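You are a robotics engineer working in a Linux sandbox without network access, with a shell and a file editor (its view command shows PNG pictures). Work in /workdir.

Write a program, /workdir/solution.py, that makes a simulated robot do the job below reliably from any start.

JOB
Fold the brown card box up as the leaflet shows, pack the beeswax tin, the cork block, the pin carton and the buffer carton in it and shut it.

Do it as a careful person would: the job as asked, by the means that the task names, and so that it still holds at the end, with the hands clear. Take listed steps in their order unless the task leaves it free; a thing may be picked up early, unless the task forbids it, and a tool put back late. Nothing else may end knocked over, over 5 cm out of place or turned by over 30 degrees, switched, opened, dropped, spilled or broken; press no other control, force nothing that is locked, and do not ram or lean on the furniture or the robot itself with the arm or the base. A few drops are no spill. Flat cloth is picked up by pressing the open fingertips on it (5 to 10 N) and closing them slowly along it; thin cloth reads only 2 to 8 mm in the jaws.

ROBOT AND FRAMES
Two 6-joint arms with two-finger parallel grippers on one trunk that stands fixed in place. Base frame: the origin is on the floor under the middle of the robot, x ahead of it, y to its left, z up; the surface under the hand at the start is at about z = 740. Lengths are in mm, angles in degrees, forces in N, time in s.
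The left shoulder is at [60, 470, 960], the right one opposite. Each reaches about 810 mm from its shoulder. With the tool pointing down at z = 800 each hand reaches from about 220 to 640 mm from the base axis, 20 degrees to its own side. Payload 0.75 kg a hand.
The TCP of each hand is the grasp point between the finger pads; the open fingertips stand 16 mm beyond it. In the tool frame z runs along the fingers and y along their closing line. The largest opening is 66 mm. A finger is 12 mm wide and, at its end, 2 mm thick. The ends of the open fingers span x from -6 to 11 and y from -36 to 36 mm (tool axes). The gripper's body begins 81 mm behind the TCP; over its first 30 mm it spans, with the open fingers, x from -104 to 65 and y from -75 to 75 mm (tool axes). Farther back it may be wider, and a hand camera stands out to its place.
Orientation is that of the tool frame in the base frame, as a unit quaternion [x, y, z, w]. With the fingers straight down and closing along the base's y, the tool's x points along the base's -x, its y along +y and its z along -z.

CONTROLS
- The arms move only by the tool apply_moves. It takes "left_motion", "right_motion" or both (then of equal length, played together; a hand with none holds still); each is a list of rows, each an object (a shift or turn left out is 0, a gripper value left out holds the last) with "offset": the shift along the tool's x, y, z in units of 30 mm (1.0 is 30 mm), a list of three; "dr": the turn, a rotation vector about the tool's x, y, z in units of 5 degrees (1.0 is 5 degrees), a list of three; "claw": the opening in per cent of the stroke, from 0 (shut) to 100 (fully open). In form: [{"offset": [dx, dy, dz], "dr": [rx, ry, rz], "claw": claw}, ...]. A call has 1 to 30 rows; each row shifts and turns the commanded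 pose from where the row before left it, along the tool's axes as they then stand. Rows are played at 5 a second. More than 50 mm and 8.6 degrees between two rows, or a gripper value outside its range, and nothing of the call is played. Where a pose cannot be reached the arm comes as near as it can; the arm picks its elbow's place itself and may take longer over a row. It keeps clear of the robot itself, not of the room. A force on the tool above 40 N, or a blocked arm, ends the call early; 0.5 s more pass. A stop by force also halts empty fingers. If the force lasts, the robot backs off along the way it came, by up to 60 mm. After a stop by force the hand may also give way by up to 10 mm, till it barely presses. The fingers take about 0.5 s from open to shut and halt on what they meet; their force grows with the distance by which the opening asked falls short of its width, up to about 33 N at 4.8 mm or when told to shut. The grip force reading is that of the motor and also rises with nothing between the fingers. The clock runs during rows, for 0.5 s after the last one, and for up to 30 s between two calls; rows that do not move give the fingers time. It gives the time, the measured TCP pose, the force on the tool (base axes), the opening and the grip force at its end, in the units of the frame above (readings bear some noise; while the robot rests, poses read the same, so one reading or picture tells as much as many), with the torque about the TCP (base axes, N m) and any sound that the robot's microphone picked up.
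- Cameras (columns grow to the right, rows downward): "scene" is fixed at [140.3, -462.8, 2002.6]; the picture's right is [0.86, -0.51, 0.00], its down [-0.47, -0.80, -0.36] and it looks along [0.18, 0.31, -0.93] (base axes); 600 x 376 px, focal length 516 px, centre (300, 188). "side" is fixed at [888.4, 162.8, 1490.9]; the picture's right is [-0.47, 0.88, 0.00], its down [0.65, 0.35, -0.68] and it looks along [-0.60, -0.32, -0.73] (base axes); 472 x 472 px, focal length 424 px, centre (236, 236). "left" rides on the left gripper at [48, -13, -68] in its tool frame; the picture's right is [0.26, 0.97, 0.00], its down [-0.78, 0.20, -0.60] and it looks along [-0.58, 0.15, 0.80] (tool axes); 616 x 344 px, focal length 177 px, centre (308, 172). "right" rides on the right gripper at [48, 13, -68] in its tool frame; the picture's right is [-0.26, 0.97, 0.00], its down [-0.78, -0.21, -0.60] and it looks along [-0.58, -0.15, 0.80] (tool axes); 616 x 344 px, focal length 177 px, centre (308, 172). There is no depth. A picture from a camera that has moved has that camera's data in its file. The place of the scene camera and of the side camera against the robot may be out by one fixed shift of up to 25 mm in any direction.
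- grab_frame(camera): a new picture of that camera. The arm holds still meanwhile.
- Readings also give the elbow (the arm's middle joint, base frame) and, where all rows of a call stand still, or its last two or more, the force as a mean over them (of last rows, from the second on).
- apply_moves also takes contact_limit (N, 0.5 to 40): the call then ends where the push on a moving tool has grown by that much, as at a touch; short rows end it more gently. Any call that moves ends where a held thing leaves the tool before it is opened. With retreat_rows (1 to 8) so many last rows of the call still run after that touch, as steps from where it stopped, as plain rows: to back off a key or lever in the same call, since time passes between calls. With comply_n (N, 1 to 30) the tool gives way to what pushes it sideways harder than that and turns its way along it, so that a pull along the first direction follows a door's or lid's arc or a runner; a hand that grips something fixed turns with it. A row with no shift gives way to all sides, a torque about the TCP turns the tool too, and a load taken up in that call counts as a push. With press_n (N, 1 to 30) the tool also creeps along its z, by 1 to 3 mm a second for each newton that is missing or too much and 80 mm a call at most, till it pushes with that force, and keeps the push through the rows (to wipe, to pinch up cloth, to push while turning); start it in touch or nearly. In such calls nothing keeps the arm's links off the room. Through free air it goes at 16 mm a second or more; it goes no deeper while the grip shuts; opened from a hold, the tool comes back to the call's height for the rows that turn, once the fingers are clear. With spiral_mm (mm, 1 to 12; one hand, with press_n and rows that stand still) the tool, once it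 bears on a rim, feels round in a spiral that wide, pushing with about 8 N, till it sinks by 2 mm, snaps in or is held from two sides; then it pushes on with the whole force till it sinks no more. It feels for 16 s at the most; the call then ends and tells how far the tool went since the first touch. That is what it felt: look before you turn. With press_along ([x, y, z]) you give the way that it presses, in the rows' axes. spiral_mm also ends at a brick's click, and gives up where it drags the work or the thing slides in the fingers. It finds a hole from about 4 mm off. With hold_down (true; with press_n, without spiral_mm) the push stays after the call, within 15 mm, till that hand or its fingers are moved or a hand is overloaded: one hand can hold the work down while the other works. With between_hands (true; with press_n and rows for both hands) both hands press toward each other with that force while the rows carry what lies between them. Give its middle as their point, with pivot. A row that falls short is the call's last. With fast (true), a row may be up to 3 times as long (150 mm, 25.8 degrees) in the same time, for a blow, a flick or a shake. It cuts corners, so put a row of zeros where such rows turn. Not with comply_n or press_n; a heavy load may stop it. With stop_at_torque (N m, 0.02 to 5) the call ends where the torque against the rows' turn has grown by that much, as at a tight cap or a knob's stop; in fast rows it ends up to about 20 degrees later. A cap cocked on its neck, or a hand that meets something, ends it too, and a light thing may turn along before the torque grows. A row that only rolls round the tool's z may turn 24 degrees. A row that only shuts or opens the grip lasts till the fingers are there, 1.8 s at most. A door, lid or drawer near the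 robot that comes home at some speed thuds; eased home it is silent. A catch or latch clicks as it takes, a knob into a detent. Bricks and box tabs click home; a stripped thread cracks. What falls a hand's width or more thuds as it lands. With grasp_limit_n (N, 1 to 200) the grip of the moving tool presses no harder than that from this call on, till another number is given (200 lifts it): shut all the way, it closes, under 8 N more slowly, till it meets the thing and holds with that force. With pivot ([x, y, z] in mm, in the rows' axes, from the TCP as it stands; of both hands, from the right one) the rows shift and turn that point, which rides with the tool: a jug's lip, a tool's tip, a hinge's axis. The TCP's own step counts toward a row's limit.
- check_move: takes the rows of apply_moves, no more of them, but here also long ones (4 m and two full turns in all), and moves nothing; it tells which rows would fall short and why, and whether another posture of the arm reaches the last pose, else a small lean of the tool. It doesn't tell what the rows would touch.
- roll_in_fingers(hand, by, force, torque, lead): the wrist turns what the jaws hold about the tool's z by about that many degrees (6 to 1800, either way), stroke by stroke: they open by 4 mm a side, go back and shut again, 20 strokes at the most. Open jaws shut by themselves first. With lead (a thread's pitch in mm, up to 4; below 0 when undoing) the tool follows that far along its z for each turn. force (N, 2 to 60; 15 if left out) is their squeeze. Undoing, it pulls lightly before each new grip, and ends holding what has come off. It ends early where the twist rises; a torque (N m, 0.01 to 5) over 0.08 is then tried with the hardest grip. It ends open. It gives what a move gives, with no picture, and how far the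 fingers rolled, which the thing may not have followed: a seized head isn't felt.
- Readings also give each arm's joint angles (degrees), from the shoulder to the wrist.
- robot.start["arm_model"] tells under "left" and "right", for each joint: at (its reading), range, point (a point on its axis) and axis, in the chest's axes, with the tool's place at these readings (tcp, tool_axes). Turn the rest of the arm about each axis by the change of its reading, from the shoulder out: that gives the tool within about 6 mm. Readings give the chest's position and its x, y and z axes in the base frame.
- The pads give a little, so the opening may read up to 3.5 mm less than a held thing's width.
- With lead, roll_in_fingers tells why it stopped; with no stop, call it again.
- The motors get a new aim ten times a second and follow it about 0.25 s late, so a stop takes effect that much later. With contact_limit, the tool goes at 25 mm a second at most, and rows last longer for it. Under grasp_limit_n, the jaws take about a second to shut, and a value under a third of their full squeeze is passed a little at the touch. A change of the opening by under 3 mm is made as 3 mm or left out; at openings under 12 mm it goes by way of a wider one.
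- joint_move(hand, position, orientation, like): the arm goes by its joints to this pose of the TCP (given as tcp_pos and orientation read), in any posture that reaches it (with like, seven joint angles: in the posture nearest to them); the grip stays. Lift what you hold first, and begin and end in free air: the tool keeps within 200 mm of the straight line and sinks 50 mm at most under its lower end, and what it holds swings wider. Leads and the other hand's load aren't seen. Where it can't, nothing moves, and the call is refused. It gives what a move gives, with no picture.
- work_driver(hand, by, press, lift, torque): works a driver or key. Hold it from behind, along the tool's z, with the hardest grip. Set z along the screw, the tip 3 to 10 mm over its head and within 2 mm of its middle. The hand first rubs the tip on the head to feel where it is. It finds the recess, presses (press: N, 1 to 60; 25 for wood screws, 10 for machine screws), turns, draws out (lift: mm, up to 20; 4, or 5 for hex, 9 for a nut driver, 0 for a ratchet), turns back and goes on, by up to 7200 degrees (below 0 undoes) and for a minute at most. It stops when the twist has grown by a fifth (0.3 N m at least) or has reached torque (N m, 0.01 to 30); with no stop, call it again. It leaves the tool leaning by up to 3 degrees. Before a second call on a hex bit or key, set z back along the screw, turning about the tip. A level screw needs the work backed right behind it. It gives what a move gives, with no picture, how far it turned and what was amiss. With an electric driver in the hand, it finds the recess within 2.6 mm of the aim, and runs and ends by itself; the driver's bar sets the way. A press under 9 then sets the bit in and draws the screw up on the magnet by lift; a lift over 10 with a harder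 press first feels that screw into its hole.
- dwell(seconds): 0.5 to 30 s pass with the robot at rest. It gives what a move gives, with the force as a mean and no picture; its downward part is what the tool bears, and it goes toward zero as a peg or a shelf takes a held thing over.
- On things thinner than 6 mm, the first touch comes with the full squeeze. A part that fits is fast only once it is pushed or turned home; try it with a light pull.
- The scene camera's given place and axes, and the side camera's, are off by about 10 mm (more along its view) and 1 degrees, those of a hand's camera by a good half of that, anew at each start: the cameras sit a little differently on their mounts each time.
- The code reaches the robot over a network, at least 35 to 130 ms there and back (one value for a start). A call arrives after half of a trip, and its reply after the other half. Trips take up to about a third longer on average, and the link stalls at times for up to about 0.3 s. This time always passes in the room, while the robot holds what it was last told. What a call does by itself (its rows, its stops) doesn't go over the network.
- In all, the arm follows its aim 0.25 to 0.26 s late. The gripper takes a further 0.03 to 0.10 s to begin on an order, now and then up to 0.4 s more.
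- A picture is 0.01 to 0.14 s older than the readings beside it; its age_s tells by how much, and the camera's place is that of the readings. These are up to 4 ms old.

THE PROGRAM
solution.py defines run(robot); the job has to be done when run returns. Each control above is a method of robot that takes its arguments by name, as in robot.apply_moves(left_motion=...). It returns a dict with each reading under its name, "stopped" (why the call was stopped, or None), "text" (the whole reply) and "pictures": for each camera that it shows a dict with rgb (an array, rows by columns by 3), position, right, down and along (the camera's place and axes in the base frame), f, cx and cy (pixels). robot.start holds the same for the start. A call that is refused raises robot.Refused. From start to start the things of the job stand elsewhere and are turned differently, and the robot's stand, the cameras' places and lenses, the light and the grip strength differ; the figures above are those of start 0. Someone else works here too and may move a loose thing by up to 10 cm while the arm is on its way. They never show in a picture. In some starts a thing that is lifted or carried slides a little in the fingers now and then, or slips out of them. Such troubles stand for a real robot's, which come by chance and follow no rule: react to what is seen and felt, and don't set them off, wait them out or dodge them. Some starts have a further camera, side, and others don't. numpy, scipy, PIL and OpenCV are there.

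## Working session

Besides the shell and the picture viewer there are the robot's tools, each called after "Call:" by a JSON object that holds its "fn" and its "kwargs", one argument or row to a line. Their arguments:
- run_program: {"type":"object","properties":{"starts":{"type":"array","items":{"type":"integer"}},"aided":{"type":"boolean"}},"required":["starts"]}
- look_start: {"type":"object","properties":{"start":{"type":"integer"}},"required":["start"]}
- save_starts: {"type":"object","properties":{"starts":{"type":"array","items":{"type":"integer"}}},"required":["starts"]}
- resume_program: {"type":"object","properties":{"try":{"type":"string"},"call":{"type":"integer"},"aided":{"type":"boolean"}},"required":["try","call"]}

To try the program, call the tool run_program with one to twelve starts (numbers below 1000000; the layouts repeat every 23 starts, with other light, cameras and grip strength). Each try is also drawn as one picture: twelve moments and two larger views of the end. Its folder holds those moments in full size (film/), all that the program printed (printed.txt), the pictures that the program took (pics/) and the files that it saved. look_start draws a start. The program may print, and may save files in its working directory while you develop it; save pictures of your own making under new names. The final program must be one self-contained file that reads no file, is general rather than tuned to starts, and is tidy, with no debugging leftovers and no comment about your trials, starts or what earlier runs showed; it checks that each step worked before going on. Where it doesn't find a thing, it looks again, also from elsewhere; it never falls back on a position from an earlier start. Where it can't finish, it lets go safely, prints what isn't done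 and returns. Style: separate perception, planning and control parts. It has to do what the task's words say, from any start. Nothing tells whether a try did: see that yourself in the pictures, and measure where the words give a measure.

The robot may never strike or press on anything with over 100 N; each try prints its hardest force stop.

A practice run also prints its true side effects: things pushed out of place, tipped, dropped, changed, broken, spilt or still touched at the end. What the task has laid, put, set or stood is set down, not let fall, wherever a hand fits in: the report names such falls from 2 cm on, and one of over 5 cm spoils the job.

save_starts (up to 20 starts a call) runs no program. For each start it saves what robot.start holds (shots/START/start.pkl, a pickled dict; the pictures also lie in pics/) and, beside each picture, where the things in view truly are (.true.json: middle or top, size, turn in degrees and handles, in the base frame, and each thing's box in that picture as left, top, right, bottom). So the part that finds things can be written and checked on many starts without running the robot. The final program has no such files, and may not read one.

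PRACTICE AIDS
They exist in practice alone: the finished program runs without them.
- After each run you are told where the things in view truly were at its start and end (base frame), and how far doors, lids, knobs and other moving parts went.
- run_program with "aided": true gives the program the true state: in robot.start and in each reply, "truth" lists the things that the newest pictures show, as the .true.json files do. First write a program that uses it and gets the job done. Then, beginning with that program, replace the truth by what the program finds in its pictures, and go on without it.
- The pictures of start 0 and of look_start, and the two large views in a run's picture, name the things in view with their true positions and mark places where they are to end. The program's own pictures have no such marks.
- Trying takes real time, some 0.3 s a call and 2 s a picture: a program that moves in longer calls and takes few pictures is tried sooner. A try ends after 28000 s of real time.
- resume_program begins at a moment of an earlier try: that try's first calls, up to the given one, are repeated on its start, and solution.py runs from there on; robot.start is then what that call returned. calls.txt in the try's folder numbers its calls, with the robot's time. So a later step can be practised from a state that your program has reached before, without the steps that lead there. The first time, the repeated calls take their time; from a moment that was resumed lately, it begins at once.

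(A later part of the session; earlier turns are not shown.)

Call:
{"fn": "run_program", "kwargs": {
  "starts": [23,24,25,26],
  "aided": true
}}

```text
start 23: the program ran to its end; ended at 995 s after 338 calls; force stops 0; side effects: none; picture: runs/085_start23/film.png
truly, at the start (base frame, mm): brown card box middle [328.0, -99.0, 741.0], turned -83.0 degrees; beeswax tin middle [407.0, 185.0, 758.0], turned -88.0 degrees; brown card box inside top [329.0, -99.0, 743.0], turned -83.0 degrees; cork block middle [324.0, 183.0, 758.0], turned -80.0 degrees; pin carton middle [322.0, -381.0, 758.0], turned 95.0 degrees; buffer carton middle [404.0, -366.0, 758.0], turned 106.0 degrees; brown card box right back ear middle [424.0, -216.0, 741.0], turned to 0.0 degrees (shut 90.0, open 0.0); spare goods board middle [369.0, -373.0, 744.0], turned 100.0 degrees; brown card box right lid wing middle [504.0, -197.0, 741.0], turned to 0.0 degrees (shut 90.0, open 0.0); brown card box left side middle [313.0, 29.0, 741.0], turned to 0.0 degrees (shut 90.0, open 0.0); brown card box left back ear middle [395.0, 38.0, 741.0], turned to 0.0 degrees (shut 90.0, open 0.0); brown card box right side middle [342.0, -226.0, 741.0], turned to 0.0 degrees (shut 90.0, open 0.0); brown card box left lid wing middle [477.0, 37.0, 741.0], turned to 0.0 degrees (shut 90.0, open 0.0); brown card box left front ear middle [228.0, 19.0, 741.0], turned to -0.0 degrees (shut 90.0, open 0.0); brown card box back wall middle [410.0, -89.0, 741.0], turned to -0.0 degrees (shut 90.0, open 0.0); finish goods board middle [359.0, 184.0, 744.0], turned -88.0 degrees
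truly, at the end (base frame, mm): brown card box middle [285.0, -44.0, 784.0], turned -90.0 degrees; beeswax tin middle [407.0, 185.0, 758.0], turned -88.0 degrees; brown card box inside top [287.0, -44.0, 784.0], turned -90.0 degrees; cork block middle [324.0, 183.0, 758.0], turned -80.0 degrees; pin carton middle [322.0, -381.0, 758.0], turned 95.0 degrees; buffer carton middle [404.0, -366.0, 758.0], turned 106.0 degrees; brown card box right side middle [300.0, -151.0, 800.0], turned to 87.4 degrees (shut 90.0, open 0.0); brown card box left side middle [300.0, 63.0, 800.0], turned to 88.6 degrees (shut 90.0, open 0.0); brown card box right lid wing middle [433.0, -143.0, 757.0], turned to 98.6 degrees (shut 90.0, open 0.0); brown card box left lid wing middle [432.0, 57.0, 757.0], turned to 98.3 degrees (shut 90.0, open 0.0); brown card box right front ear middle [258.0, -124.0, 841.0], turned to 87.0 degrees (shut 90.0, open 0.0); brown card box left front ear middle [257.0, 36.0, 841.0], turned to 87.3 degrees (shut 90.0, open 0.0); brown card box right back ear middle [344.0, -127.0, 759.0], turned to 87.1 degrees (shut 90.0, open 0.0); brown card box left back ear middle [343.0, 39.0, 759.0], turned to 86.6 degrees (shut 90.0, open 0.0); finish goods board middle [359.0, 184.0, 744.0], turned -88.0 degrees; brown card box inner wall middle [263.0, -44.0, 865.0], turned to 61.3 degrees (shut 90.0, open 0.0)
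truly, parts that move: brown card box right back ear turns from 90 (shut) to 0 (open) degrees: 0 at the start, -27.9 to 147.6 on the way, 87.1 at the end; brown card box right lid wing turns from 90 (shut) to 0 (open) degrees: 0 at the start, 0 to 164.2 on the way, 98.6 at the end; brown card box left side turns from 90 (shut) to 0 (open) degrees: 0 at the start, 0 to 148 on the way, 88.6 at the end; brown card box left back ear turns from 90 (shut) to 0 (open) degrees: 0 at the start, -34.7 to 146.5 on the way, 86.6 at the end; brown card box right side turns from 90 (shut) to 0 (open) degrees: 0 at the start, 0 to 146.2 on the way, 87.4 at the end; brown card box left lid wing turns from 90 (shut) to 0 (open) degrees: 0 at the start, 0 to 167.4 on the way, 98.3 at the end; brown card box left front ear turns from 90 (shut) to 0 (open) degrees: -0 at the start, -34.8 to 145.5 on the way, 87.3 at the end; brown card box back wall turns from 90 (shut) to 0 (open) degrees: -0 at the start, -0 to 90.7 on the way, 43.4 at the end

start 24: the program ran to its end; ended at 1152 s after 414 calls; force stops 0; side effects: none; picture: runs/085_start24/film.png
truly, at the start (base frame, mm): brown card box middle [257.0, -84.0, 741.0], turned -115.0 degrees; beeswax tin middle [462.0, 240.0, 758.0], turned -47.0 degrees; brown card box inside top [259.0, -85.0, 743.0], turned -115.0 degrees; cork block middle [402.0, 183.0, 758.0], turned -39.0 degrees; pin carton middle [452.0, -425.0, 758.0], turned -134.0 degrees; buffer carton middle [388.0, -373.0, 758.0], turned -123.0 degrees; brown card box left side middle [311.0, 32.0, 741.0], turned to 0.0 degrees (shut 90.0, open 0.0); brown card box left back ear middle [386.0, -2.0, 741.0], turned to 0.0 degrees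 (shut 90.0, open 0.0); brown card box left front ear middle [233.0, 68.0, 741.0], turned to -0.0 degrees (shut 90.0, open 0.0); brown card box left lid wing middle [455.0, -46.0, 741.0], turned to 0.0 degrees (shut 90.0, open 0.0); brown card box back wall middle [333.0, -119.0, 741.0], turned to -0.0 degrees (shut 90.0, open 0.0); finish goods board middle [427.0, 207.0, 744.0], turned -47.0 degrees; brown card box front wall middle [182.0, -49.0, 741.0], turned to -0.0 degrees (shut 90.0, open 0.0); brown card box lid middle [404.0, -152.0, 741.0], turned to -0.0 degrees (shut 90.0, open 0.0); brown card box wall top middle [159.0, -39.0, 741.0], turned to -0.0 degrees (shut 90.0, open 0.0); spare goods board middle [415.0, -395.0, 744.0], turned -129.0 degrees
truly, at the end (base frame, mm): brown card box middle [348.0, -72.0, 741.0], turned -88.0 degrees; beeswax tin middle [348.0, -6.0, 752.0], turned -105.0 degrees; brown card box inside top [350.0, -72.0, 743.0], turned -88.0 degrees; cork block middle [333.0, -65.0, 752.0], turned -89.0 degrees; pin carton middle [383.0, -79.0, 752.0], turned -88.0 degrees; buffer carton middle [336.0, -133.0, 752.0], turned -87.0 degrees; brown card box right lid wing middle [357.0, -171.0, 766.0], turned to 98.7 degrees (shut 90.0, open 0.0); brown card box right side middle [352.0, -178.0, 763.0], turned to 91.3 degrees (shut 90.0, open 0.0); brown card box left lid wing middle [349.0, 29.0, 766.0], turned to 96.0 degrees (shut 90.0, open 0.0); brown card box left side middle [344.0, 34.0, 763.0], turned to 90.3 degrees (shut 90.0, open 0.0); brown card box right back ear middle [410.0, -151.0, 762.0], turned to 89.4 degrees (shut 90.0, open 0.0); brown card box left back ear middle [403.0, 12.0, 763.0], turned to 89.4 degrees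 (shut 90.0, open 0.0); brown card box right front ear middle [293.0, -153.0, 762.0], turned to 89.6 degrees (shut 90.0, open 0.0); brown card box left front ear middle [286.0, 5.0, 763.0], turned to 89.6 degrees (shut 90.0, open 0.0); brown card box lid middle [355.0, -72.0, 782.0], turned to 95.4 degrees (shut 90.0, open 0.0); brown card box wall top middle [290.0, -74.0, 785.0], turned to 83.3 degrees (shut 90.0, open 0.0)
truly, parts that move: brown card box left side turns from 90 (shut) to 0 (open) degrees: 0 at the start, 0 to 147.9 on the way, 90.3 at the end; brown card box left back ear turns from 90 (shut) to 0 (open) degrees: 0 at the start, -34.4 to 146.8 on the way, 89.4 at the end; brown card box left front ear turns from 90 (shut) to 0 (open) degrees: -0 at the start, -34.5 to 145.2 on the way, 89.6 at the end; brown card box left lid wing turns from 90 (shut) to 0 (open) degrees: 0 at the start, 0 to 161.2 on the way, 96 at the end; brown card box back wall turns from 90 (shut) to 0 (open) degrees: -0 at the start, -0.2 to 92.1 on the way, 87.3 at the end; brown card box front wall turns from 90 (shut) to 0 (open) degrees: -0 at the start, -0 to 90.7 on the way, 89.4 at the end; brown card box lid turns from 90 (shut) to 0 (open) degrees: -0 at the start, -0.7 to 95.4 on the way, 95.4 at the end; brown card box wall top turns from 90 (shut) to 0 (open) degrees: -0 at the start, -0 to 97.7 on the way, 83.3 at the end

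start 25: the program ran to its end; ended at 1209 s after 466 calls; force stops 0; side effects: none; picture: runs/085_start25/film.png
truly, at the start (base frame, mm): brown card box middle [389.0, 21.0, 741.0], turned -96.0 degrees; beeswax tin middle [581.0, 278.0, 758.0], turned -77.0 degrees; brown card box inside top [391.0, 20.0, 743.0], turned -96.0 degrees; cork block middle [500.0, 260.0, 758.0], turned -69.0 degrees; pin carton middle [426.0, -344.0, 758.0], turned 138.0 degrees; buffer carton middle [477.0, -278.0, 758.0], turned 149.0 degrees; brown card box right side middle [376.0, -107.0, 741.0], turned to 0.0 degrees (shut 90.0, open 0.0); brown card box right back ear middle [459.0, -115.0, 741.0], turned to 0.0 degrees (shut 90.0, open 0.0); brown card box right front ear middle [291.0, -98.0, 741.0], turned to -0.0 degrees (shut 90.0, open 0.0); spare goods board middle [455.0, -306.0, 744.0], turned 143.0 degrees; brown card box left front ear middle [317.0, 157.0, 741.0], turned to -0.0 degrees (shut 90.0, open 0.0); brown card box right lid wing middle [540.0, -113.0, 741.0], turned to 0.0 degrees (shut 90.0, open 0.0); brown card box left side middle [402.0, 148.0, 741.0], turned to 0.0 degrees (shut 90.0, open 0.0); brown card box front wall middle [307.0, 29.0, 741.0], turned to -0.0 degrees (shut 90.0, open 0.0); brown card box wall top middle [282.0, 32.0, 741.0], turned to -0.0 degrees (shut 90.0, open 0.0); brown card box inner wall middle [258.0, 34.0, 741.0], turned to -0.0 degrees (shut 90.0, open 0.0)
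truly, at the end (base frame, mm): brown card box middle [349.0, -38.0, 741.0], turned -90.0 degrees; beeswax tin middle [350.0, 26.0, 752.0], turned -147.0 degrees; brown card box inside top [350.0, -38.0, 743.0], turned -90.0 degrees; cork block middle [335.0, -36.0, 752.0], turned -91.0 degrees; pin carton middle [384.0, -48.0, 752.0], turned -91.0 degrees; buffer carton middle [336.0, -101.0, 752.0], turned -91.0 degrees; brown card box right lid wing middle [354.0, -137.0, 766.0], turned to 101.9 degrees (shut 90.0, open 0.0); brown card box right side middle [349.0, -144.0, 763.0], turned to 90.5 degrees (shut 90.0, open 0.0); brown card box left lid wing middle [353.0, 61.0, 766.0], turned to 100.6 degrees (shut 90.0, open 0.0); brown card box left side middle [348.0, 68.0, 763.0], turned to 90.2 degrees (shut 90.0, open 0.0); brown card box right back ear middle [407.0, -120.0, 763.0], turned to 89.4 degrees (shut 90.0, open 0.0); brown card box left back ear middle [407.0, 44.0, 763.0], turned to 89.4 degrees (shut 90.0, open 0.0); brown card box right front ear middle [290.0, -117.0, 763.0], turned to 89.6 degrees (shut 90.0, open 0.0); brown card box left front ear middle [290.0, 41.0, 763.0], turned to 89.5 degrees (shut 90.0, open 0.0); brown card box lid middle [356.0, -38.0, 782.0], turned to 95.6 degrees (shut 90.0, open 0.0); brown card box wall top middle [290.0, -38.0, 785.0], turned to 87.2 degrees (shut 90.0, open 0.0)
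truly, parts that move: brown card box right side turns from 90 (shut) to 0 (open) degrees: 0 at the start, 0 to 151.5 on the way, 90.5 at the end; brown card box right back ear turns from 90 (shut) to 0 (open) degrees: 0 at the start, -48.6 to 143.2 on the way, 89.4 at the end; brown card box right front ear turns from 90 (shut) to 0 (open) degrees: -0 at the start, -48.7 to 147.2 on the way, 89.6 at the end; brown card box left front ear turns from 90 (shut) to 0 (open) degrees: -0 at the start, -34.7 to 146.2 on the way, 89.5 at the end; brown card box right lid wing turns from 90 (shut) to 0 (open) degrees: 0 at the start, 0 to 171.3 on the way, 101.9 at the end; brown card box left side turns from 90 (shut) to 0 (open) degrees: 0 at the start, 0 to 148 on the way, 90.2 at the end; brown card box front wall turns from 90 (shut) to 0 (open) degrees: -0 at the start, -0 to 90.7 on the way, 89.3 at the end; brown card box wall top turns from 90 (shut) to 0 (open) degrees: -0 at the start, -0 to 98.2 on the way, 87.2 at the end

start 26: the program ran to its end; ended at 1207 s after 434 calls; force stops 0; side effects: none; picture: runs/085_start26/film.png
truly, at the start (base frame, mm): brown card box middle [317.0, -69.0, 741.0], turned -106.0 degrees; beeswax tin middle [427.0, 209.0, 758.0], turned 106.0 degrees; brown card box inside top [319.0, -70.0, 743.0], turned -106.0 degrees; cork block middle [507.0, 232.0, 758.0], turned 114.0 degrees; pin carton middle [391.0, -324.0, 758.0], turned 23.0 degrees; buffer carton middle [430.0, -397.0, 758.0], turned 34.0 degrees; spare goods board middle [413.0, -366.0, 744.0], turned 28.0 degrees; brown card box right lid wing middle [443.0, -227.0, 741.0], turned to 0.0 degrees (shut 90.0, open 0.0); brown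 card box left front ear middle [269.0, 77.0, 741.0], turned to -0.0 degrees (shut 90.0, open 0.0); brown card box right back ear middle [362.0, -215.0, 741.0], turned to 0.0 degrees (shut 90.0, open 0.0); brown card box left side middle [352.0, 54.0, 741.0], turned to 0.0 degrees (shut 90.0, open 0.0); brown card box front wall middle [237.0, -47.0, 741.0], turned to -0.0 degrees (shut 90.0, open 0.0); brown card box wall top middle [213.0, -40.0, 741.0], turned to -0.0 degrees (shut 90.0, open 0.0); brown card box inner wall middle [189.0, -33.0, 741.0], turned to -0.0 degrees (shut 90.0, open 0.0); brown card box left back ear middle [431.0, 32.0, 741.0], turned to 0.0 degrees (shut 90.0, open 0.0); brown card box right side middle [282.0, -193.0, 741.0], turned to 0.0 degrees (shut 90.0, open 0.0)
truly, at the end (base frame, mm): brown card box middle [337.0, -46.0, 741.0], turned -91.0 degrees; beeswax tin middle [340.0, 21.0, 752.0], turned 49.0 degrees; brown card box inside top [339.0, -46.0, 743.0], turned -91.0 degrees; cork block middle [321.0, -39.0, 752.0], turned 89.0 degrees; pin carton middle [373.0, -52.0, 752.0], turned 89.0 degrees; buffer carton middle [320.0, -111.0, 752.0], turned 90.0 degrees; brown card box right lid wing middle [340.0, -146.0, 767.0], turned to 98.4 degrees (shut 90.0, open 0.0); brown card box right side middle [335.0, -152.0, 763.0], turned to 90.1 degrees (shut 90.0, open 0.0); brown card box left lid wing middle [344.0, 53.0, 767.0], turned to 99.1 degrees (shut 90.0, open 0.0); brown card box left side middle [339.0, 61.0, 763.0], turned to 89.8 degrees (shut 90.0, open 0.0); brown card box right back ear middle [394.0, -129.0, 763.0], turned to 89.4 degrees (shut 90.0, open 0.0); brown card box left back ear middle [397.0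, 35.0, 763.0], turned to 89.3 degrees (shut 90.0, open 0.0); brown card box right front ear middle [277.0, -124.0, 763.0], turned to 89.5 degrees (shut 90.0, open 0.0); brown card box left front ear middle [280.0, 35.0, 763.0], turned to 89.5 degrees (shut 90.0, open 0.0); brown card box lid middle [344.0, -46.0, 782.0], turned to 94.9 degrees (shut 90.0, open 0.0); brown card box wall top middle [278.0, -45.0, 785.0], turned to 86.5 degrees (shut 90.0, open 0.0)
truly, parts that move: brown card box right lid wing turns from 90 (shut) to 0 (open) degrees: 0 at the start, 0 to 165.1 on the way, 98.4 at the end; brown card box left front ear turns from 90 (shut) to 0 (open) degrees: -0 at the start, -28.1 to 146.4 on the way, 89.5 at the end; brown card box right back ear turns from 90 (shut) to 0 (open) degrees: 0 at the start, -35.4 to 143.9 on the way, 89.4 at the end; brown card box left side turns from 90 (shut) to 0 (open) degrees: 0 at the start, 0 to 146.6 on the way, 89.8 at the end; brown card box front wall turns from 90 (shut) to 0 (open) degrees: -0 at the start, -0 to 90.7 on the way, 89.3 at the end; brown card box wall top turns from 90 (shut) to 0 (open) degrees: -0 at the start, -0 to 97.9 on the way, 86.5 at the end; brown card box inner wall turns from 90 (shut) to 0 (open) degrees: -0 at the start, -0 to 110.1 on the way, 92.5 at the end; brown card box left back ear turns from 90 (shut) to 0 (open) degrees: 0 at the start, -28.1 to 146.3 on the way, 89.3 at the end
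```

```bash
cd /workdir; ./L 085_start23 7 14 | cut -c1-250
```

```text
== 7 bend the wall top @ 129 t=398 real=273 
#130 approach:37 L(37.9,63.0,86.9) e(-0.1,1.0,-1.1) P(4,-4,-0) R(-95.2,-38.7,101.4) e(-1.3,1.5,-3.7) P(1,0,-2) w63.8  |  
  gl 116 0.61 328 base (352,-33,1) off(-3.7,3.2,-0.4) LS=89(+1) RS=89(+2) LFE=89(+2) RFE=88(+1) LBE=-15(-1) RBE=-13(-0) FW=38(-0) 
#133 hold_down:45 L(39.1,62.9,11.6) e(1.1,0.9,0.6) P(0,-1,-1)  |  
#134 hold_down:46 L(39.4,62.1,2.9) e(1.4,0.1,-0.1) P(-3,2,-22)  | LS=86 
#135 bend_wall:254 R(-107.5,-40.1,37.2) e(1.5,-0.1,2.0) P(0,-1,-1) w63.8  |  
#136 bend_wall:254 R(-108.1,-40.6,35.8) e(0.9,-0.6,0.7) P(-2,-1,-1) w63.8  |  
#137 bend_wall:255 R(-74.7,-38.6,67.7) e(-3.5,1.4,0.4) P(-1,-3,2) w64.2  | FW=57 WT=3 IW=2 
#138 take_hold:55 R(-75.4,-37.8,69.7) e(-4.2,2.2,2.4) P(-1,-5,1) w1.9  | FW=74 WT=5 IW=5 
#139 bend_wall:258 R(-72.2,-37.6,46.2) e(-2.4,2.4,-4.1) P(-2,-6,-3) w1.9  | FW=40 WT=91 IW=9 
#140 bend_wall:259  | FW=42 
#141 bend_wall:260 R(-82.9,-38.4,57.5) e(-0.2,1.6,0.4) P(-3,-4,0) w1.9  | FW=45 WT=58 IW=3 
#142 let_go:65 R(-68.4,-39.2,102.7) e(-2.8,0.8,-1.4) P(0,-1,2) w30.0  | WT=53 IW=1 
#143 lift:33 L(36.9,62.0,109.2) e(-1.1,-0.0,-0.8) P(0,0,2) R(-67.5,-39.3,109.4) e(-1.9,0.7,-0.6) P(0,0,3) w30.0  |  
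  FIT 137 0.69 316 base (353,-33,1) off(-3.1,3.0,-0.1) LS=86(+0) RS=88(+1) LFE=88(+1) RFE=87(-0) LBE=-15(-0) RBE=-13(+0) FW=45(-0) WT=51(-2) 
== 8 roll the inner wall in @ 146 t=464 real=315 
#147 approach:37 L(24.0,57.8,87.6) e(0.0,1.8,-0.4) P(4,-4,-1) R(-103.6,-40.0,114.8) e(-0.8,0.0,-1.7) P(0,1,-1) w1.9  |  
  gl 134 0.62 362 base (353,-33,1) off(-3.4,2.9,-0.2) LS=87(+1) RS=89(+1) LFE=86(-1) RFE=87(+0) LBE=-16(-1) RBE=-13(-0) FW=46(+1) WT=51(-3) IW=4(+3) 
#150 hold_down:45 L(23.9,56.1,11.1) e(-0.1,0.1,0.1) P(1,0,-1)  |  
#151 hold_down:46 L(23.4,56.0,2.5) e(-0.6,0.0,-0.5) P(-3,2,-26)  |  
#152 roll_inne:290 R(-102.7,-39.3,71.8) e(-0.2,0.7,0.3) P(0,-1,-1) w1.9  |  
#153 roll_inne:292 R(-96.1,-38.2,69.0) e(-0.6,1.8,0.4) P(2,3,-1) w16.7  | WT=56 
#154 roll_inne:292 R(-78.7,-38.3,71.0) e(0.1,1.7,-0.2) P(3,4,-0) w29.3  | FW=62 WT=59 
#155 roll_inne:292 R(-63.3,-40.5,61.1) e(-0.3,-0.5,-0.3) P(1,-1,-3) w40.7  | FW=74 WT=71 IW=3 
#156 roll_inne:292 R(-50.9,-40.8,45.5) e(-1.0,-0.9,-1.8) P(0,0,-3) w43.7  | LFE=89 RFE=89 FW=83 WT=83 IW=6 
#157 roll_inne:292 R(-47.8,-40.2,35.0) e(-2.3,-0.3,-2.2) P(3,5,-8) w41.0  | LS=90 RS=90 WT=94 IW=12 
#158 roll_inne:292 R(-49.3,-40.3,24.3) e(-2.2,-0.4,-1.3) P(-1,5,-7) w36.5  | FW=86 WT=88 IW=43 
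#159 roll_inne:292 R(-50.2,-39.3,19.5) e(0.8,0.7,1.2) P(0,4,-7) w25.8  | FW=88 WT=98 IW=48 
#160 roll_inne:293 R(-53.2,-39.5,19.7) e(4.8,0.5,0.7) P(0,-5,3) w17.9  | IW=61 
#161 roll_inne:296 R(-52.3,-39.2,21.8) e(5.7,0.8,1.8) P(9,6,-5) w22.0  | LFE=92 RFE=92 FW=91 WT=89 IW=69 
#162 roll_inne:296 R(-54.1,-39.6,25.0) e(3.9,0.4,5.0) P(2,-1,-4) w15.2  | LFE=90 RFE=90 FW=88 
#163 roll_inne:296 R(-53.2,-38.5,22.4) e(4.8,1.5,2.4) P(9,6,-6) w22.0  | box=357,-36,1 LFE=92 RFE=92 FW=91 WT=84 IW=77 
#164 roll_inne:296 R(-54.5,-38.5,24.3) e(3.5,1.5,4.3) P(4,1,-4) w12.9  | RS=88 LFE=90 RFE=90 FW=89 WT=78 IW=91 
#165 roll_inne:296 R(-57.3,-37.5,21.7) e(0.7,2.5,1.7) P(8,5,-7) w14.1  | box=357,-36,2 FW=91 WT=70 IW=110 
#166 let_go:65 R(-57.4,-39.6,27.3) e(0.6,0.4,-0.7) P(-2,-3,3) w39.9  | IW=108 
#167 roll_inne:298 R(-58.1,-38.2,44.7) e(-0.1,1.8,-0.3) P(-3,-3,2) w39.9  |  
#168 lift:33 L(23.3,55.1,110.6) e(-0.7,-0.9,0.6) P(0,1,3) R(-59.2,-38.4,109.4) e(-1.2,1.6,-0.6) P(0,0,2) w39.9  |  
  FIT 120 0.71 260 base (355,-33,2) off(-2.3,3.5,-0.4) LBE=-15(-1) RBE=-13(+0) 
== 9 fold the left back ear in @ 171 t=511 real=349 
#172 approach:37 L(-19.5,66.3,78.1) e(-1.5,0.3,0.1) P(0,0,-1) R(-16.5,-64.8,76.7) e(1.5,1.2,-1.3) P(0,-1,-2)  |  
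  gl 126 0.73 264 base (354,-33,2) off(-2.6,3.1,-0.5) LBE=-15(-1) RBE=-13(-0) 
#175 slide:120 L(-18.1,66.3,17.3) e(-0.1,0.3,0.3) P(1,0,-2) R(-18.2,-66.1,17.4) e(-0.2,-0.1,0.4) P(-1,-1,-2)  |  
#176 slide:121 L(-19.2,67.7,2.7) e(-1.2,1.7,-0.3) P(2,-5,-12) R(-20.3,-67.6,1.6) e(-2.3,-1.6,-1.4) P(3,5,-11)  | box=358,-36,2 
#177 slide:122 L(-45.6,59.1,3.1) e(-3.8,-1.0,0.1) P(-4,1,-3) R(-49.8,-73.3,1.7) e(-4.4,-1.4,-1.3) P(-4,-2,-2)  | box=336,-43,0 
#178 lift:33 L(-40.5,57.9,91.0) e(1.3,-2.2,1.0) P(0,1,4) R(-44.7,-70.9,90.2) e(0.7,1.0,0.2) P(0,0,2)  |  
  FIT 118 0.69 266 base (333,-40,0) off(-3.2,2.9,0.2) LBE=-15(-0) RBE=-13(+0) 
#182 approach:37 L(93.2,118.5,92.6) e(-0.8,1.6,-1.1) P(3,-3,-0) w39.5 R(-8.8,-47.2,88.6) e(1.2,0.8,0.6) P(-1,-1,-3)  |  
  gl 89 0.66 228 base (332,-40,0) off(-3.7,2.9,0.2) LBE=-15(-1) RBE=-13(+0) 
#185 hold_down:45 R(-10.3,-49.2,12.5) e(-0.3,-1.2,1.5) P(-1,0,-2)  |  
#186 hold_down:46 R(-11.5,-50.3,1.5) e(-1.5,-2.3,-1.5) P(0,2,-20)  | box=336,-42,0 
#187 pinch:50 L(94.2,116.1,60.0) e(0.2,-0.8,1.2) P(-1,1,-1) w39.5  |  
#188 pinch:51 L(94.5,117.3,27.8) e(0.5,0.5,-1.0) P(0,0,-1) w39.5  |  
#189 take_hold:55 L(94.5,117.5,27.7) e(0.6,0.7,-1.1) P(1,-2,-5) w1.9  |  
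#190 fold_ear:189 L(27.3,88.1,28.6) e(0.3,-0.2,-1.4) P(3,-3,2) w1.9  | LS=88 LBE=146 IW=106 
#191 fold_ear:190  | FW=89 
#192 fold_ear:191 L(55.9,71.4,29.1) e(0.7,0.3,-1.8) P(-2,3,2) w1.9  | LBE=94 
#193 let_go:65 L(56.1,70.3,90.3) e(1.0,-0.9,-0.6) P(0,0,3) w25.8  | LBE=88 
#194 lift:33 R(-11.6,-46.5,89.2) e(-1.6,1.5,-0.8) P(1,0,2)  | box=334,-42,0 LFE=87 RFE=87 FW=52 WT=55 IW=62 
  FIT 101 0.63 267 base (331,-38,-0) off(-2.8,3.5,-0.3) LBE=88(+1) RBE=-13(-0) 
== 10 fold the right back ear in @ 197 t=585 real=410 
#198 approach:37 L(-10.0,47.3,86.5) e(0.0,-0.7,-1.5) P(1,-3,-2) R(94.0,-115.2,91.4) e(-0.4,0.3,-2.4) P(2,3,-0) w39.9  |  
  gl 82 0.60 238 base (331,-39,-0) off(-3.1,2.9,-0.4) LBE=88(+1) RBE=-13(-0) 
#201 hold_down:45 L(-10.0,47.8,11.3) e(-0.0,-0.2,0.3) P(0,1,-2)  |  
#202 hold_down:46 L(-11.2,48.9,2.7) e(-1.2,0.9,-0.3) P(-1,3,-19)  |  
#203 pinch:50 R(93.4,-116.4,59.2) e(-0.9,-1.0,0.4) P(-1,0,-1) w39.9  |  
#204 pinch:51 R(94.6,-116.6,29.1) e(0.2,-1.2,0.3) P(-1,-1,-1) w39.9  |  
#205 take_hold:55 R(94.5,-116.4,28.6) e(0.2,-0.9,-0.2) P(1,0,-4) w1.9  |  
#206 fold_ear:189 R(28.2,-89.1,29.5) e(1.2,-0.7,-0.5) P(3,3,-2) w1.9  | RBE=148 
#207 fold_ear:190  |  
#208 fold_ear:191 R(56.0,-71.5,30.5) e(0.8,-0.4,-0.4) P(-3,-3,3) w1.9  | RBE=96 
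#209 let_go:65 R(54.1,-72.0,89.6) e(-1.1,-0.8,-1.2) P(0,0,3) w25.8  | RBE=88 
#210 lift:33 L(-9.5,47.8,89.1) e(0.5,-0.2,-0.9) P(1,0,2)  |  
  FIT 99 0.63 261 base (332,-39,-0) off(-2.0,3.4,-0.2) LBE=88(+1) RBE=89(+1) 
== 11 fold the back wall up @ 213 t=646 real=456 
#214 approach:37 L(17.2,106.6,106.5) e(-0.8,-1.0,-1.0) P(0,1,-1) w35.0 R(20.6,-113.8,106.9) e(2.6,-6.2,-0.5) P(0,-1,-1) w38.0  |  
#215 approach:37 L(17.2,106.7,106.1) e(-0.8,-0.9,-1.3) P(0,0,-2) w35.0 R(18.0,-107.2,107.4) e(-0.0,0.4,-0.1) P(0,0,-1) w35.0  |  
  gl 96 0.67 230 base (332,-39,-0) off(-1.9,2.8,-0.3) LBE=87(-1) RBE=89(+0) 
#218 pinch:50 L(18.0,106.4,58.9) e(0.0,-1.2,1.5) P(0,0,-1) w35.0 R(17.9,-107.8,57.2) e(-0.1,-0.2,-0.3) P(0,0,-2) w35.0  |  
#219 pinch:51 L(18.7,106.5,24.7) e(0.7,-1.1,2.2) P(2,-5,-6) w35.0 R(18.8,-107.1,22.8) e(0.8,0.5,0.4) P(2,2,-4) w35.0  | box=335,-43,0 
#220 take_hold:55 L(20.3,106.8,24.3) e(2.3,-0.8,1.8) P(1,-4,-7) w2.3 R(22.1,-108.9,22.5) e(4.1,-1.3,0.0) P(1,4,-5) w2.3  | box=338,-42,0 RFE=89 FW=49 
#221 tip_up:214 L(-73.1,107.7,49.7) e(15.1,0.9,5.1) P(2,-2,-7) w1.9 R(-72.6,-108.3,48.5) e(15.6,0.1,3.9) P(-1,1,-6) w1.9  | box=199,-41,-1/t66 LS=86 RFE=87 BW=66 
#222 tip_up:214 L(-88.1,106.2,45.4) e(0.1,-0.6,0.8) P(4,-5,-16) w2.3 R(-87.7,-107.9,43.6) e(0.6,0.5,-1.0) P(3,2,-15) w2.3  | box=198,-41,-1/t53 LS=88 BW=53 
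#223 tip_up:216 L(-75.0,105.3,45.3) e(-10.8,-1.6,0.7) P(9,-8,-17) w1.9 R(-72.2,-108.0,44.1) e(-8.0,0.3,-0.6) P(8,6,-17) w1.9  | box=212,-43,1/t54 LS=90 RS=90 
#224 tip_up:217  | box=214,-43,1/t54 
#225 tip_up:218 L(-32.4,107.0,46.7) e(-1.3,-0.3,-0.6) P(-2,4,1) w1.9 R(-31.8,-108.4,45.5) e(-0.7,-0.5,-1.9) P(-2,-4,3) w1.9  | box=282,-42,0/t8 LS=87 RS=87 BW=26 
#226 tip_up:219 L(-32.2,106.2,46.1) e(-1.1,0.6,-1.2) P(2,-4,0) w1.9 R(-31.0,-106.8,45.9) e(0.1,-0.5,-1.5) P(1,2,-0) w1.9  | box=282,-42,0/t9 LS=91 RS=90 
#227 let_go:65 L(-31.6,108.9,116.6) e(-0.5,3.3,-0.7) P(0,0,2) w30.0 R(-30.9,-106.5,117.1) e(0.1,-0.3,-0.3) P(0,0,3) w30.0  | box=281,-42,0 LS=89 RS=88 BW=22 
  FIT 106 0.66 263 base (278,-39,-0) off(-2.5,2.7,-0.0) LBE=87(-0) RBE=89(+1) BW=22(-0) 
#231 approach:37 L(-13.8,67.4,77.5) e(-0.3,1.4,-0.5) P(-1,0,-2) R(-13.9,-67.8,75.1) e(-0.4,-1.8,-2.9) P(-1,0,-2)  |  
  gl 87 0.54 340 base (281,-40,-0) off(-0.0,2.5,-0.0) LBE=89(+2) RBE=91(+3) BW=22(+0) 
#234 slide:120 L(-14.3,66.1,17.9) e(-0.8,0.1,0.9) P(0,2,-2) R(-14.2,-67.1,17.9) e(-0.8,-1.1,0.9) P(-1,-1,-1)  |  
#235 slide:121 L(-14.5,68.6,2.6) e(-1.1,2.6,-0.4) P(1,-4,-12) R(-16.5,-68.7,1.3) e(-3.1,-2.7,-1.7) P(1,3,-10)  |  
#236 slide:122 L(40.0,66.6,2.9) e(2.5,1.0,-0.1) P(5,-4,-8) R(41.4,-67.1,2.4) e(3.8,-0.7,-0.6) P(4,2,-3)  | box=331,-44,0 
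#237 lift:33 L(37.1,65.6,89.4) e(-0.5,0.0,-0.6) P(0,-1,1) R(36.7,-64.9,90.8) e(-0.9,1.5,0.8) P(1,0,3)  |  
  FIT 100 0.63 267 base (330,-41,-0) off(-1.0,3.0,-0.2) LBE=89(+2) RBE=89(+2) BW=23(+1) 
#241 approach:37 L(17.0,107.5,106.0) e(-1.0,-0.1,-1.5) P(0,0,-2) w36.9 R(21.8,-114.7,106.6) e(3.8,-7.1,-0.9) P(0,0,-1) w36.1  |  
#242 approach:37 L(16.9,107.6,105.8) e(-1.1,-0.0,-1.7) P(0,0,-1) w36.9 R(18.1,-108.4,106.2) e(0.2,-0.8,-1.2) P(1,-1,-1) w36.1  |  
  gl 88 0.63 235 base (329,-41,-0) off(-2.0,2.6,-0.3) LBE=87(-0) RBE=88(+0) BW=23(+1) 
#245 pinch:50 L(19.0,106.5,59.3) e(1.0,-1.1,1.8) P(0,1,-2) w36.9 R(16.9,-108.4,58.1) e(-1.1,-0.8,0.6) P(0,-1,-1) w36.1  |  
#246 pinch:51 L(17.7,107.5,23.6) e(-0.3,-0.1,1.1) P(2,-4,-4) w36.9 R(17.3,-106.2,22.0) e(-0.7,1.4,-0.5) P(1,2,-3) w35.7  | IW=65 
#247 take_hold:55 L(18.9,107.3,23.4) e(0.9,-0.3,1.0) P(2,-6,-5) w1.9 R(20.2,-108.5,21.4) e(2.2,-0.9,-1.1) P(2,5,-6) w1.9  | box=333,-44,0 FW=46 IW=63 
#248 tip_up:214 L(-71.8,107.8,49.2) e(14.6,1.0,4.6) P(1,-2,-5) w1.9 R(-72.2,-108.0,48.2) e(14.1,0.4,3.6) P(0,1,-4) w1.9  | box=195,-43,-1/t69 LS=86 BW=69 
#249 tip_up:214 L(-72.4,107.8,46.2) e(13.9,1.0,1.6) P(-3,0,-16) w1.9 R(-73.1,-108.4,45.3) e(13.2,0.0,0.7) P(-4,0,-15) w1.9  | box=185,-43,-1/t82 RS=85 BW=82 
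#250 tip_up:216 L(-64.6,107.3,42.8) e(-2.3,0.4,-1.8) P(5,-5,-12) w1.9 R(-65.2,-107.6,42.2) e(-2.8,0.7,-2.4) P(7,3,-12) w1.9  | box=185,-43,-1/t90 RS=88 LBE=90 RBE=90 BW=90 
#251 tip_up:217  | box=185,-43,-1/t91 LS=88 LBE=92 RBE=92 
#252 tip_up:218 L(-29.8,107.8,46.8) e(-0.7,0.6,-0.5) P(-3,6,2) w1.9 R(-28.1,-108.2,46.7) e(1.1,-0.2,-0.7) P(-3,-4,3) w1.9  | box=256,-44,0/t46 RS=86 LBE=87 RBE=88 IW=61 BW=45 
#253 tip_up:219 L(-29.8,106.2,47.1) e(-0.6,0.6,-0.3) P(3,-4,-1) w1.9 R(-28.5,-106.6,46.5) e(0.6,-0.3,-0.9) P(2,2,-0) w1.9  | box=256,-44,0/t45 LS=91 RS=91 
#254 let_go:65 L(-29.8,107.1,115.4) e(-0.6,1.5,-2.0) P(-1,0,2) w30.0 R(-27.9,-106.4,115.9) e(1.3,-0.1,-1.5) P(-1,-1,2) w30.0  | LS=89 RS=88 FW=44 
  FIT 101 0.67 240 lid (253,-41,0) off(-2.8,2.6,0.2) LBE=88(+1) RBE=88(+1) BW=47(+2) 
== 12 fold the left wing in @ 257 t=796 real=583 
#258 approach:37 L(173.9,113.6,74.5) e(-0.1,1.1,-1.2) P(3,-4,-0) R(175.0,-46.9,86.4) e(1.0,-1.9,-1.7) P(3,2,-2)  |  
  gl 43 0.63 113 lid (252,-41,0) off(-3.7,2.6,0.2) LBE=88(+1) RBE=88(+1) BW=47(+2) 
#261 hold_down:45 R(172.7,-47.0,11.0) e(-1.3,-2.0,0.0) P(0,0,-1)  |  
#262 hold_down:46 R(172.3,-46.7,2.4) e(-1.7,-1.7,-0.6) P(-2,-1,-18)  |  
#263 scoop:147 R(171.6,-52.9,3.3) e(-2.4,1.1,0.3) P(-2,-4,-5)  | box=254,-45,0/t44 
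#264 scoop:148 L(173.6,106.6,19.1) e(-0.4,2.1,1.4) P(3,-4,-2)  |  
#265 scoop:149 L(173.6,106.1,5.8) e(-0.4,1.6,0.1) P(6,-6,-10)  |  
#266 scoop:152 L(175.1,103.3,6.3) e(1.1,-1.2,0.6) P(5,-18,-4) R(175.0,-46.3,2.1) e(1.0,-2.3,-0.9) P(-3,6,-19)  | box=256,-44,0/t44 
#267 scoop:156 L(176.0,102.0,11.3) e(0.9,1.2,-8.8) P(0,-17,5)  | box=256,-45,0/t44 LW=8 
#268 scoop:156 L(176.4,99.7,19.6) e(1.3,3.6,-9.0) P(2,-20,-0)  | box=256,-44,-1/t44 LW=23 
#269 scoop:156 L(176.6,97.8,23.2) e(1.4,5.9,-9.9) P(8,-23,-7)  | LW=30 
#270 scoop:162 L(176.4,122.4,35.3) e(2.4,-0.9,-0.2) P(-4,4,2) R(174.9,-47.5,2.3) e(0.9,-2.5,-0.7) P(-5,-3,-15)  | LW=10 
#271 fold_up:169 L(177.0,103.7,17.3) e(3.0,4.3,-2.9) P(4,-6,-1)  |  
#272 fold_up:170 L(171.6,48.8,27.1) e(-2.4,-1.7,-3.3) P(1,-4,-6)  | box=256,-46,0/t44 LW=161 
#273 fold_up:171  | LW=167 
#274 fold_up:172 L(174.7,83.1,41.4) e(0.7,-0.7,-0.6) P(-5,5,2)  | LW=100 
#275 lift:33 L(176.4,83.4,89.6) e(2.4,-0.4,-0.4) P(0,0,3) R(174.3,-45.0,92.5) e(0.3,-0.0,2.5) P(0,0,2)  |  
  FIT 104 0.67 250 lid (252,-43,-0) off(-3.1,3.2,-0.2) LBE=88(+1) RBE=88(+1) BW=47(+3) LW=100(-1) 
== 13 fold the right wing in @ 278 t=865 real=628 
#279 approach:37 L(173.7,45.7,86.4) e(-0.3,0.7,-1.6) P(3,-4,-2) R(174.9,-112.9,75.3) e(0.9,-0.4,-0.4) P(3,3,-1)  |  
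  gl 64 0.63 175 lid (252,-43,-0) off(-3.1,3.5,-0.2) LBE=87(-0) RBE=88(+1) BW=46(+2) LW=101(+1) 
#282 hold_down:45 L(174.5,44.1,11.4) e(0.5,-0.9,0.4) P(0,0,-1)  |  
#283 hold_down:46 L(174.8,44.5,2.6) e(0.8,-0.5,-0.4) P(-8,10,-15)  |  
#284 scoop:147 L(172.3,56.0,3.0) e(-1.7,2.0,-0.0) P(-3,6,-3)  | box=254,-44,0/t44 
#285 scoop:148 R(175.1,-104.0,17.6) e(1.1,0.5,-0.1) P(1,1,-1)  |  
#286 scoop:149 R(174.0,-104.6,6.1) e(0.0,-0.1,0.4) P(2,3,-10)  |  
#287 scoop:152 L(176.2,46.8,2.4) e(2.2,2.8,-0.6) P(-2,-8,-19) R(175.0,-102.8,6.1) e(1.0,1.7,0.4) P(4,17,-8)  | LW=98 
#288 scoop:156 R(174.7,-101.8,14.0) e(-0.3,-1.4,-6.1) P(1,17,3)  | box=256,-44,0/t44 RW=13 
#289 scoop:156 R(174.5,-95.7,27.7) e(-0.4,-0.1,-0.8) P(4,17,-4)  | RW=39 
#290 scoop:162 L(175.2,47.7,2.5) e(1.2,2.7,-0.5) P(-4,4,-12) R(172.9,-124.2,36.1) e(-1.1,-0.9,0.6) P(-4,-2,2)  | RW=33 
#291 fold_up:169 R(174.4,-100.7,20.6) e(0.4,-1.3,0.4) P(3,2,-2)  | box=254,-44,0/t44 
#292 fold_up:170 R(171.2,-48.3,28.8) e(-2.8,2.2,-1.6) P(2,2,-5)  | RW=159 
#293 fold_up:171  | box=254,-43,0/t44 RW=164 
#294 fold_up:172 R(175.0,-84.5,41.3) e(1.0,-0.8,-0.6) P(-4,-3,3)  | RW=99 
#295 lift:33 L(176.7,46.0,91.1) e(2.7,1.0,1.1) P(-1,0,3) R(173.3,-84.0,89.2) e(-0.7,-0.3,-0.8) P(0,0,3)  |  
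  FIT 112 0.68 262 lid (251,-40,-0) off(-3.1,3.2,-0.2) LBE=87(+1) RBE=88(+0) BW=47(+3) LW=98(-0) RW=100(+2) 
== 14 set the box on its base @ 298 t=933 real=675 
#299 approach:37 L(151.1,58.7,77.5) e(1.1,-1.3,-0.5) P(4,-5,-0) R(149.6,-61.1,78.8) e(-0.4,-1.1,0.8) P(3,3,-1)  |  
  gl 114 0.64 295 lid (251,-40,-0) off(-3.4,3.1,-0.2) LBE=87(-0) RBE=87(+0) BW=47(+2) LW=98(+0) RW=100(+1) 
#302 slide:120 L(149.3,60.2,17.8) e(-0.7,0.2,0.8) P(-1,0,-2) R(148.8,-60.7,16.8) e(-1.2,-0.7,-0.2) P(0,-1,-2)  |  
#303 slide:121 L(146.4,61.9,2.7) e(-3.6,1.9,-0.3) P(3,-4,-12) R(145.6,-63.7,2.0) e(-4.4,-3.7,-1.0) P(5,7,-14)  |  
#304 slide:122 L(178.6,59.5,2.7) e(-2.0,-1.2,-0.3) P(7,-4,-8) R(180.8,-57.7,2.7) e(-0.4,1.6,-0.3) P(7,3,-8)  | box=260,-43,0/t44 
#305 lift:33 L(179.1,60.6,88.8) e(-1.6,-0.1,-1.2) P(0,0,2) R(179.6,-56.7,89.3) e(-1.5,2.6,-0.7) P(0,0,3)  |  
  FIT 107 0.70 240 lid (257,-40,-0) off(-3.2,3.3,-0.2) LBE=87(+0) RBE=88(+1) BW=46(+2) LW=98(-1) RW=100(+2) 
#309 approach:37 L(151.4,60.2,77.0) e(1.4,0.2,-1.0) P(4,-5,-1) R(151.3,-60.2,76.6) e(1.3,-0.2,-1.4) P(2,2,-0)  |  
  gl 116 0.65 290 lid (257,-40,-0) off(-3.1,3.1,-0.2) LBE=86(-0) RBE=87(-0) BW=46(+2) LW=99(+0) RW=100(+1) 
#312 slide:120 L(149.3,59.0,16.9) e(-0.7,-1.0,-0.1) P(-2,1,-1) R(151.7,-58.9,16.7) e(1.7,1.1,-0.3) P(-1,0,-1)  |  
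#313 slide:121 L(147.9,61.8,2.5) e(-2.1,1.8,-0.5) P(3,-3,-12) R(147.4,-62.7,2.2) e(-2.6,-2.7,-0.8) P(1,3,-10)  |  
#314 slide:122 L(175.1,60.9,2.7) e(0.7,0.4,-0.3) P(7,-3,-5) R(175.7,-61.2,2.8) e(1.0,-1.7,-0.2) P(6,4,-6)  | box=266,-44,0/t43 BW=43 
#315 lift:33 L(174.3,61.8,91.1) e(0.0,1.3,1.1) P(-1,0,2) R(173.7,-59.3,91.2) e(-1.1,0.2,1.2) P(-1,-1,3)  |  
  FIT 113 0.70 255 lid (263,-40,0) off(-3.4,3.5,0.1) LBE=87(+0) RBE=88(+1) BW=45(+2) LW=98(-1) RW=101(+2) 
#319 approach:37 L(149.6,60.7,77.6) e(-0.4,0.7,-0.4) P(3,-4,-1) R(150.2,-60.9,77.9) e(0.2,-0.9,-0.1) P(2,2,-1)  |  
  gl 116 0.64 299 lid (263,-41,0) off(-3.2,3.3,0.1) LBE=86(-0) RBE=87(-0) BW=45(+2) LW=99(+0) RW=100(+2) 
#322 slide:120 L(149.8,60.1,17.8) e(-0.2,0.1,0.8) P(-1,0,-2) R(148.6,-60.3,16.5) e(-1.4,-0.3,-0.5) P(-1,0,-1)  |  
#323 slide:121 L(147.9,62.1,2.3) e(-2.1,2.1,-0.7) P(2,-4,-13) R(145.7,-63.2,2.1) e(-4.3,-3.2,-0.9) P(5,4,-14)  |  
#324 slide:122 L(165.5,57.0,2.6) e(-3.4,-3.3,-0.4) P(8,-4,-9) R(166.4,-57.3,2.3) e(-2.2,2.3,-0.7) P(7,4,-10)  | box=268,-44,0/t43 
#325 lift:33 L(168.0,60.8,89.9) e(-0.8,0.4,-0.1) P(0,1,2) R(168.2,-58.7,91.3) e(-0.4,0.9,1.3) P(0,0,2)  |  
  FIT 113 0.71 249 lid (265,-41,0) off(-3.4,3.3,0.2) LBE=87(+0) RBE=88(+1) BW=45(+2) LW=98(-1) RW=101(+2) 
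#329 approach:37 L(152.4,59.2,78.7) e(2.4,-0.8,0.8) P(4,-6,-1) R(151.4,-60.7,77.2) e(1.4,-0.7,-0.8) P(3,2,-1)  |  
  gl 117 0.65 294 lid (265,-41,0) off(-3.5,3.2,0.1) LBE=86(-0) RBE=87(-0) BW=45(+2) LW=98(+0) RW=100(+1) 
#332 slide:120 L(150.1,59.6,16.1) e(0.1,-0.4,-0.9) P(0,0,-2) R(151.8,-60.8,16.3) e(1.8,-0.8,-0.7) P(-1,-1,-1)  |  
#333 slide:121 L(146.6,62.5,2.1) e(-3.4,2.5,-0.9) P(5,-4,-16) R(146.3,-63.1,1.7) e(-3.7,-3.1,-1.3) P(3,2,-16)  |  
#334 slide:122 L(158.0,56.9,2.2) e(-9.1,-3.6,-0.8) P(10,-5,-14) R(160.0,-56.5,2.1) e(-6.8,3.0,-0.9) P(9,3,-12)  |  
#335 lift:33 L(164.7,61.3,88.9) e(-2.3,0.8,-1.1) P(1,0,2) R(162.7,-57.2,91.7) e(-4.1,2.3,1.7) P(0,-1,2)  |  
  FIT 114 0.69 260 lid (265,-40,0) off(-3.0,3.6,0.1) LBE=87(-0) RBE=88(+1) BW=45(+2) LW=98(-1) RW=101(+2) 
== FAILED the box does not slide to its site
```

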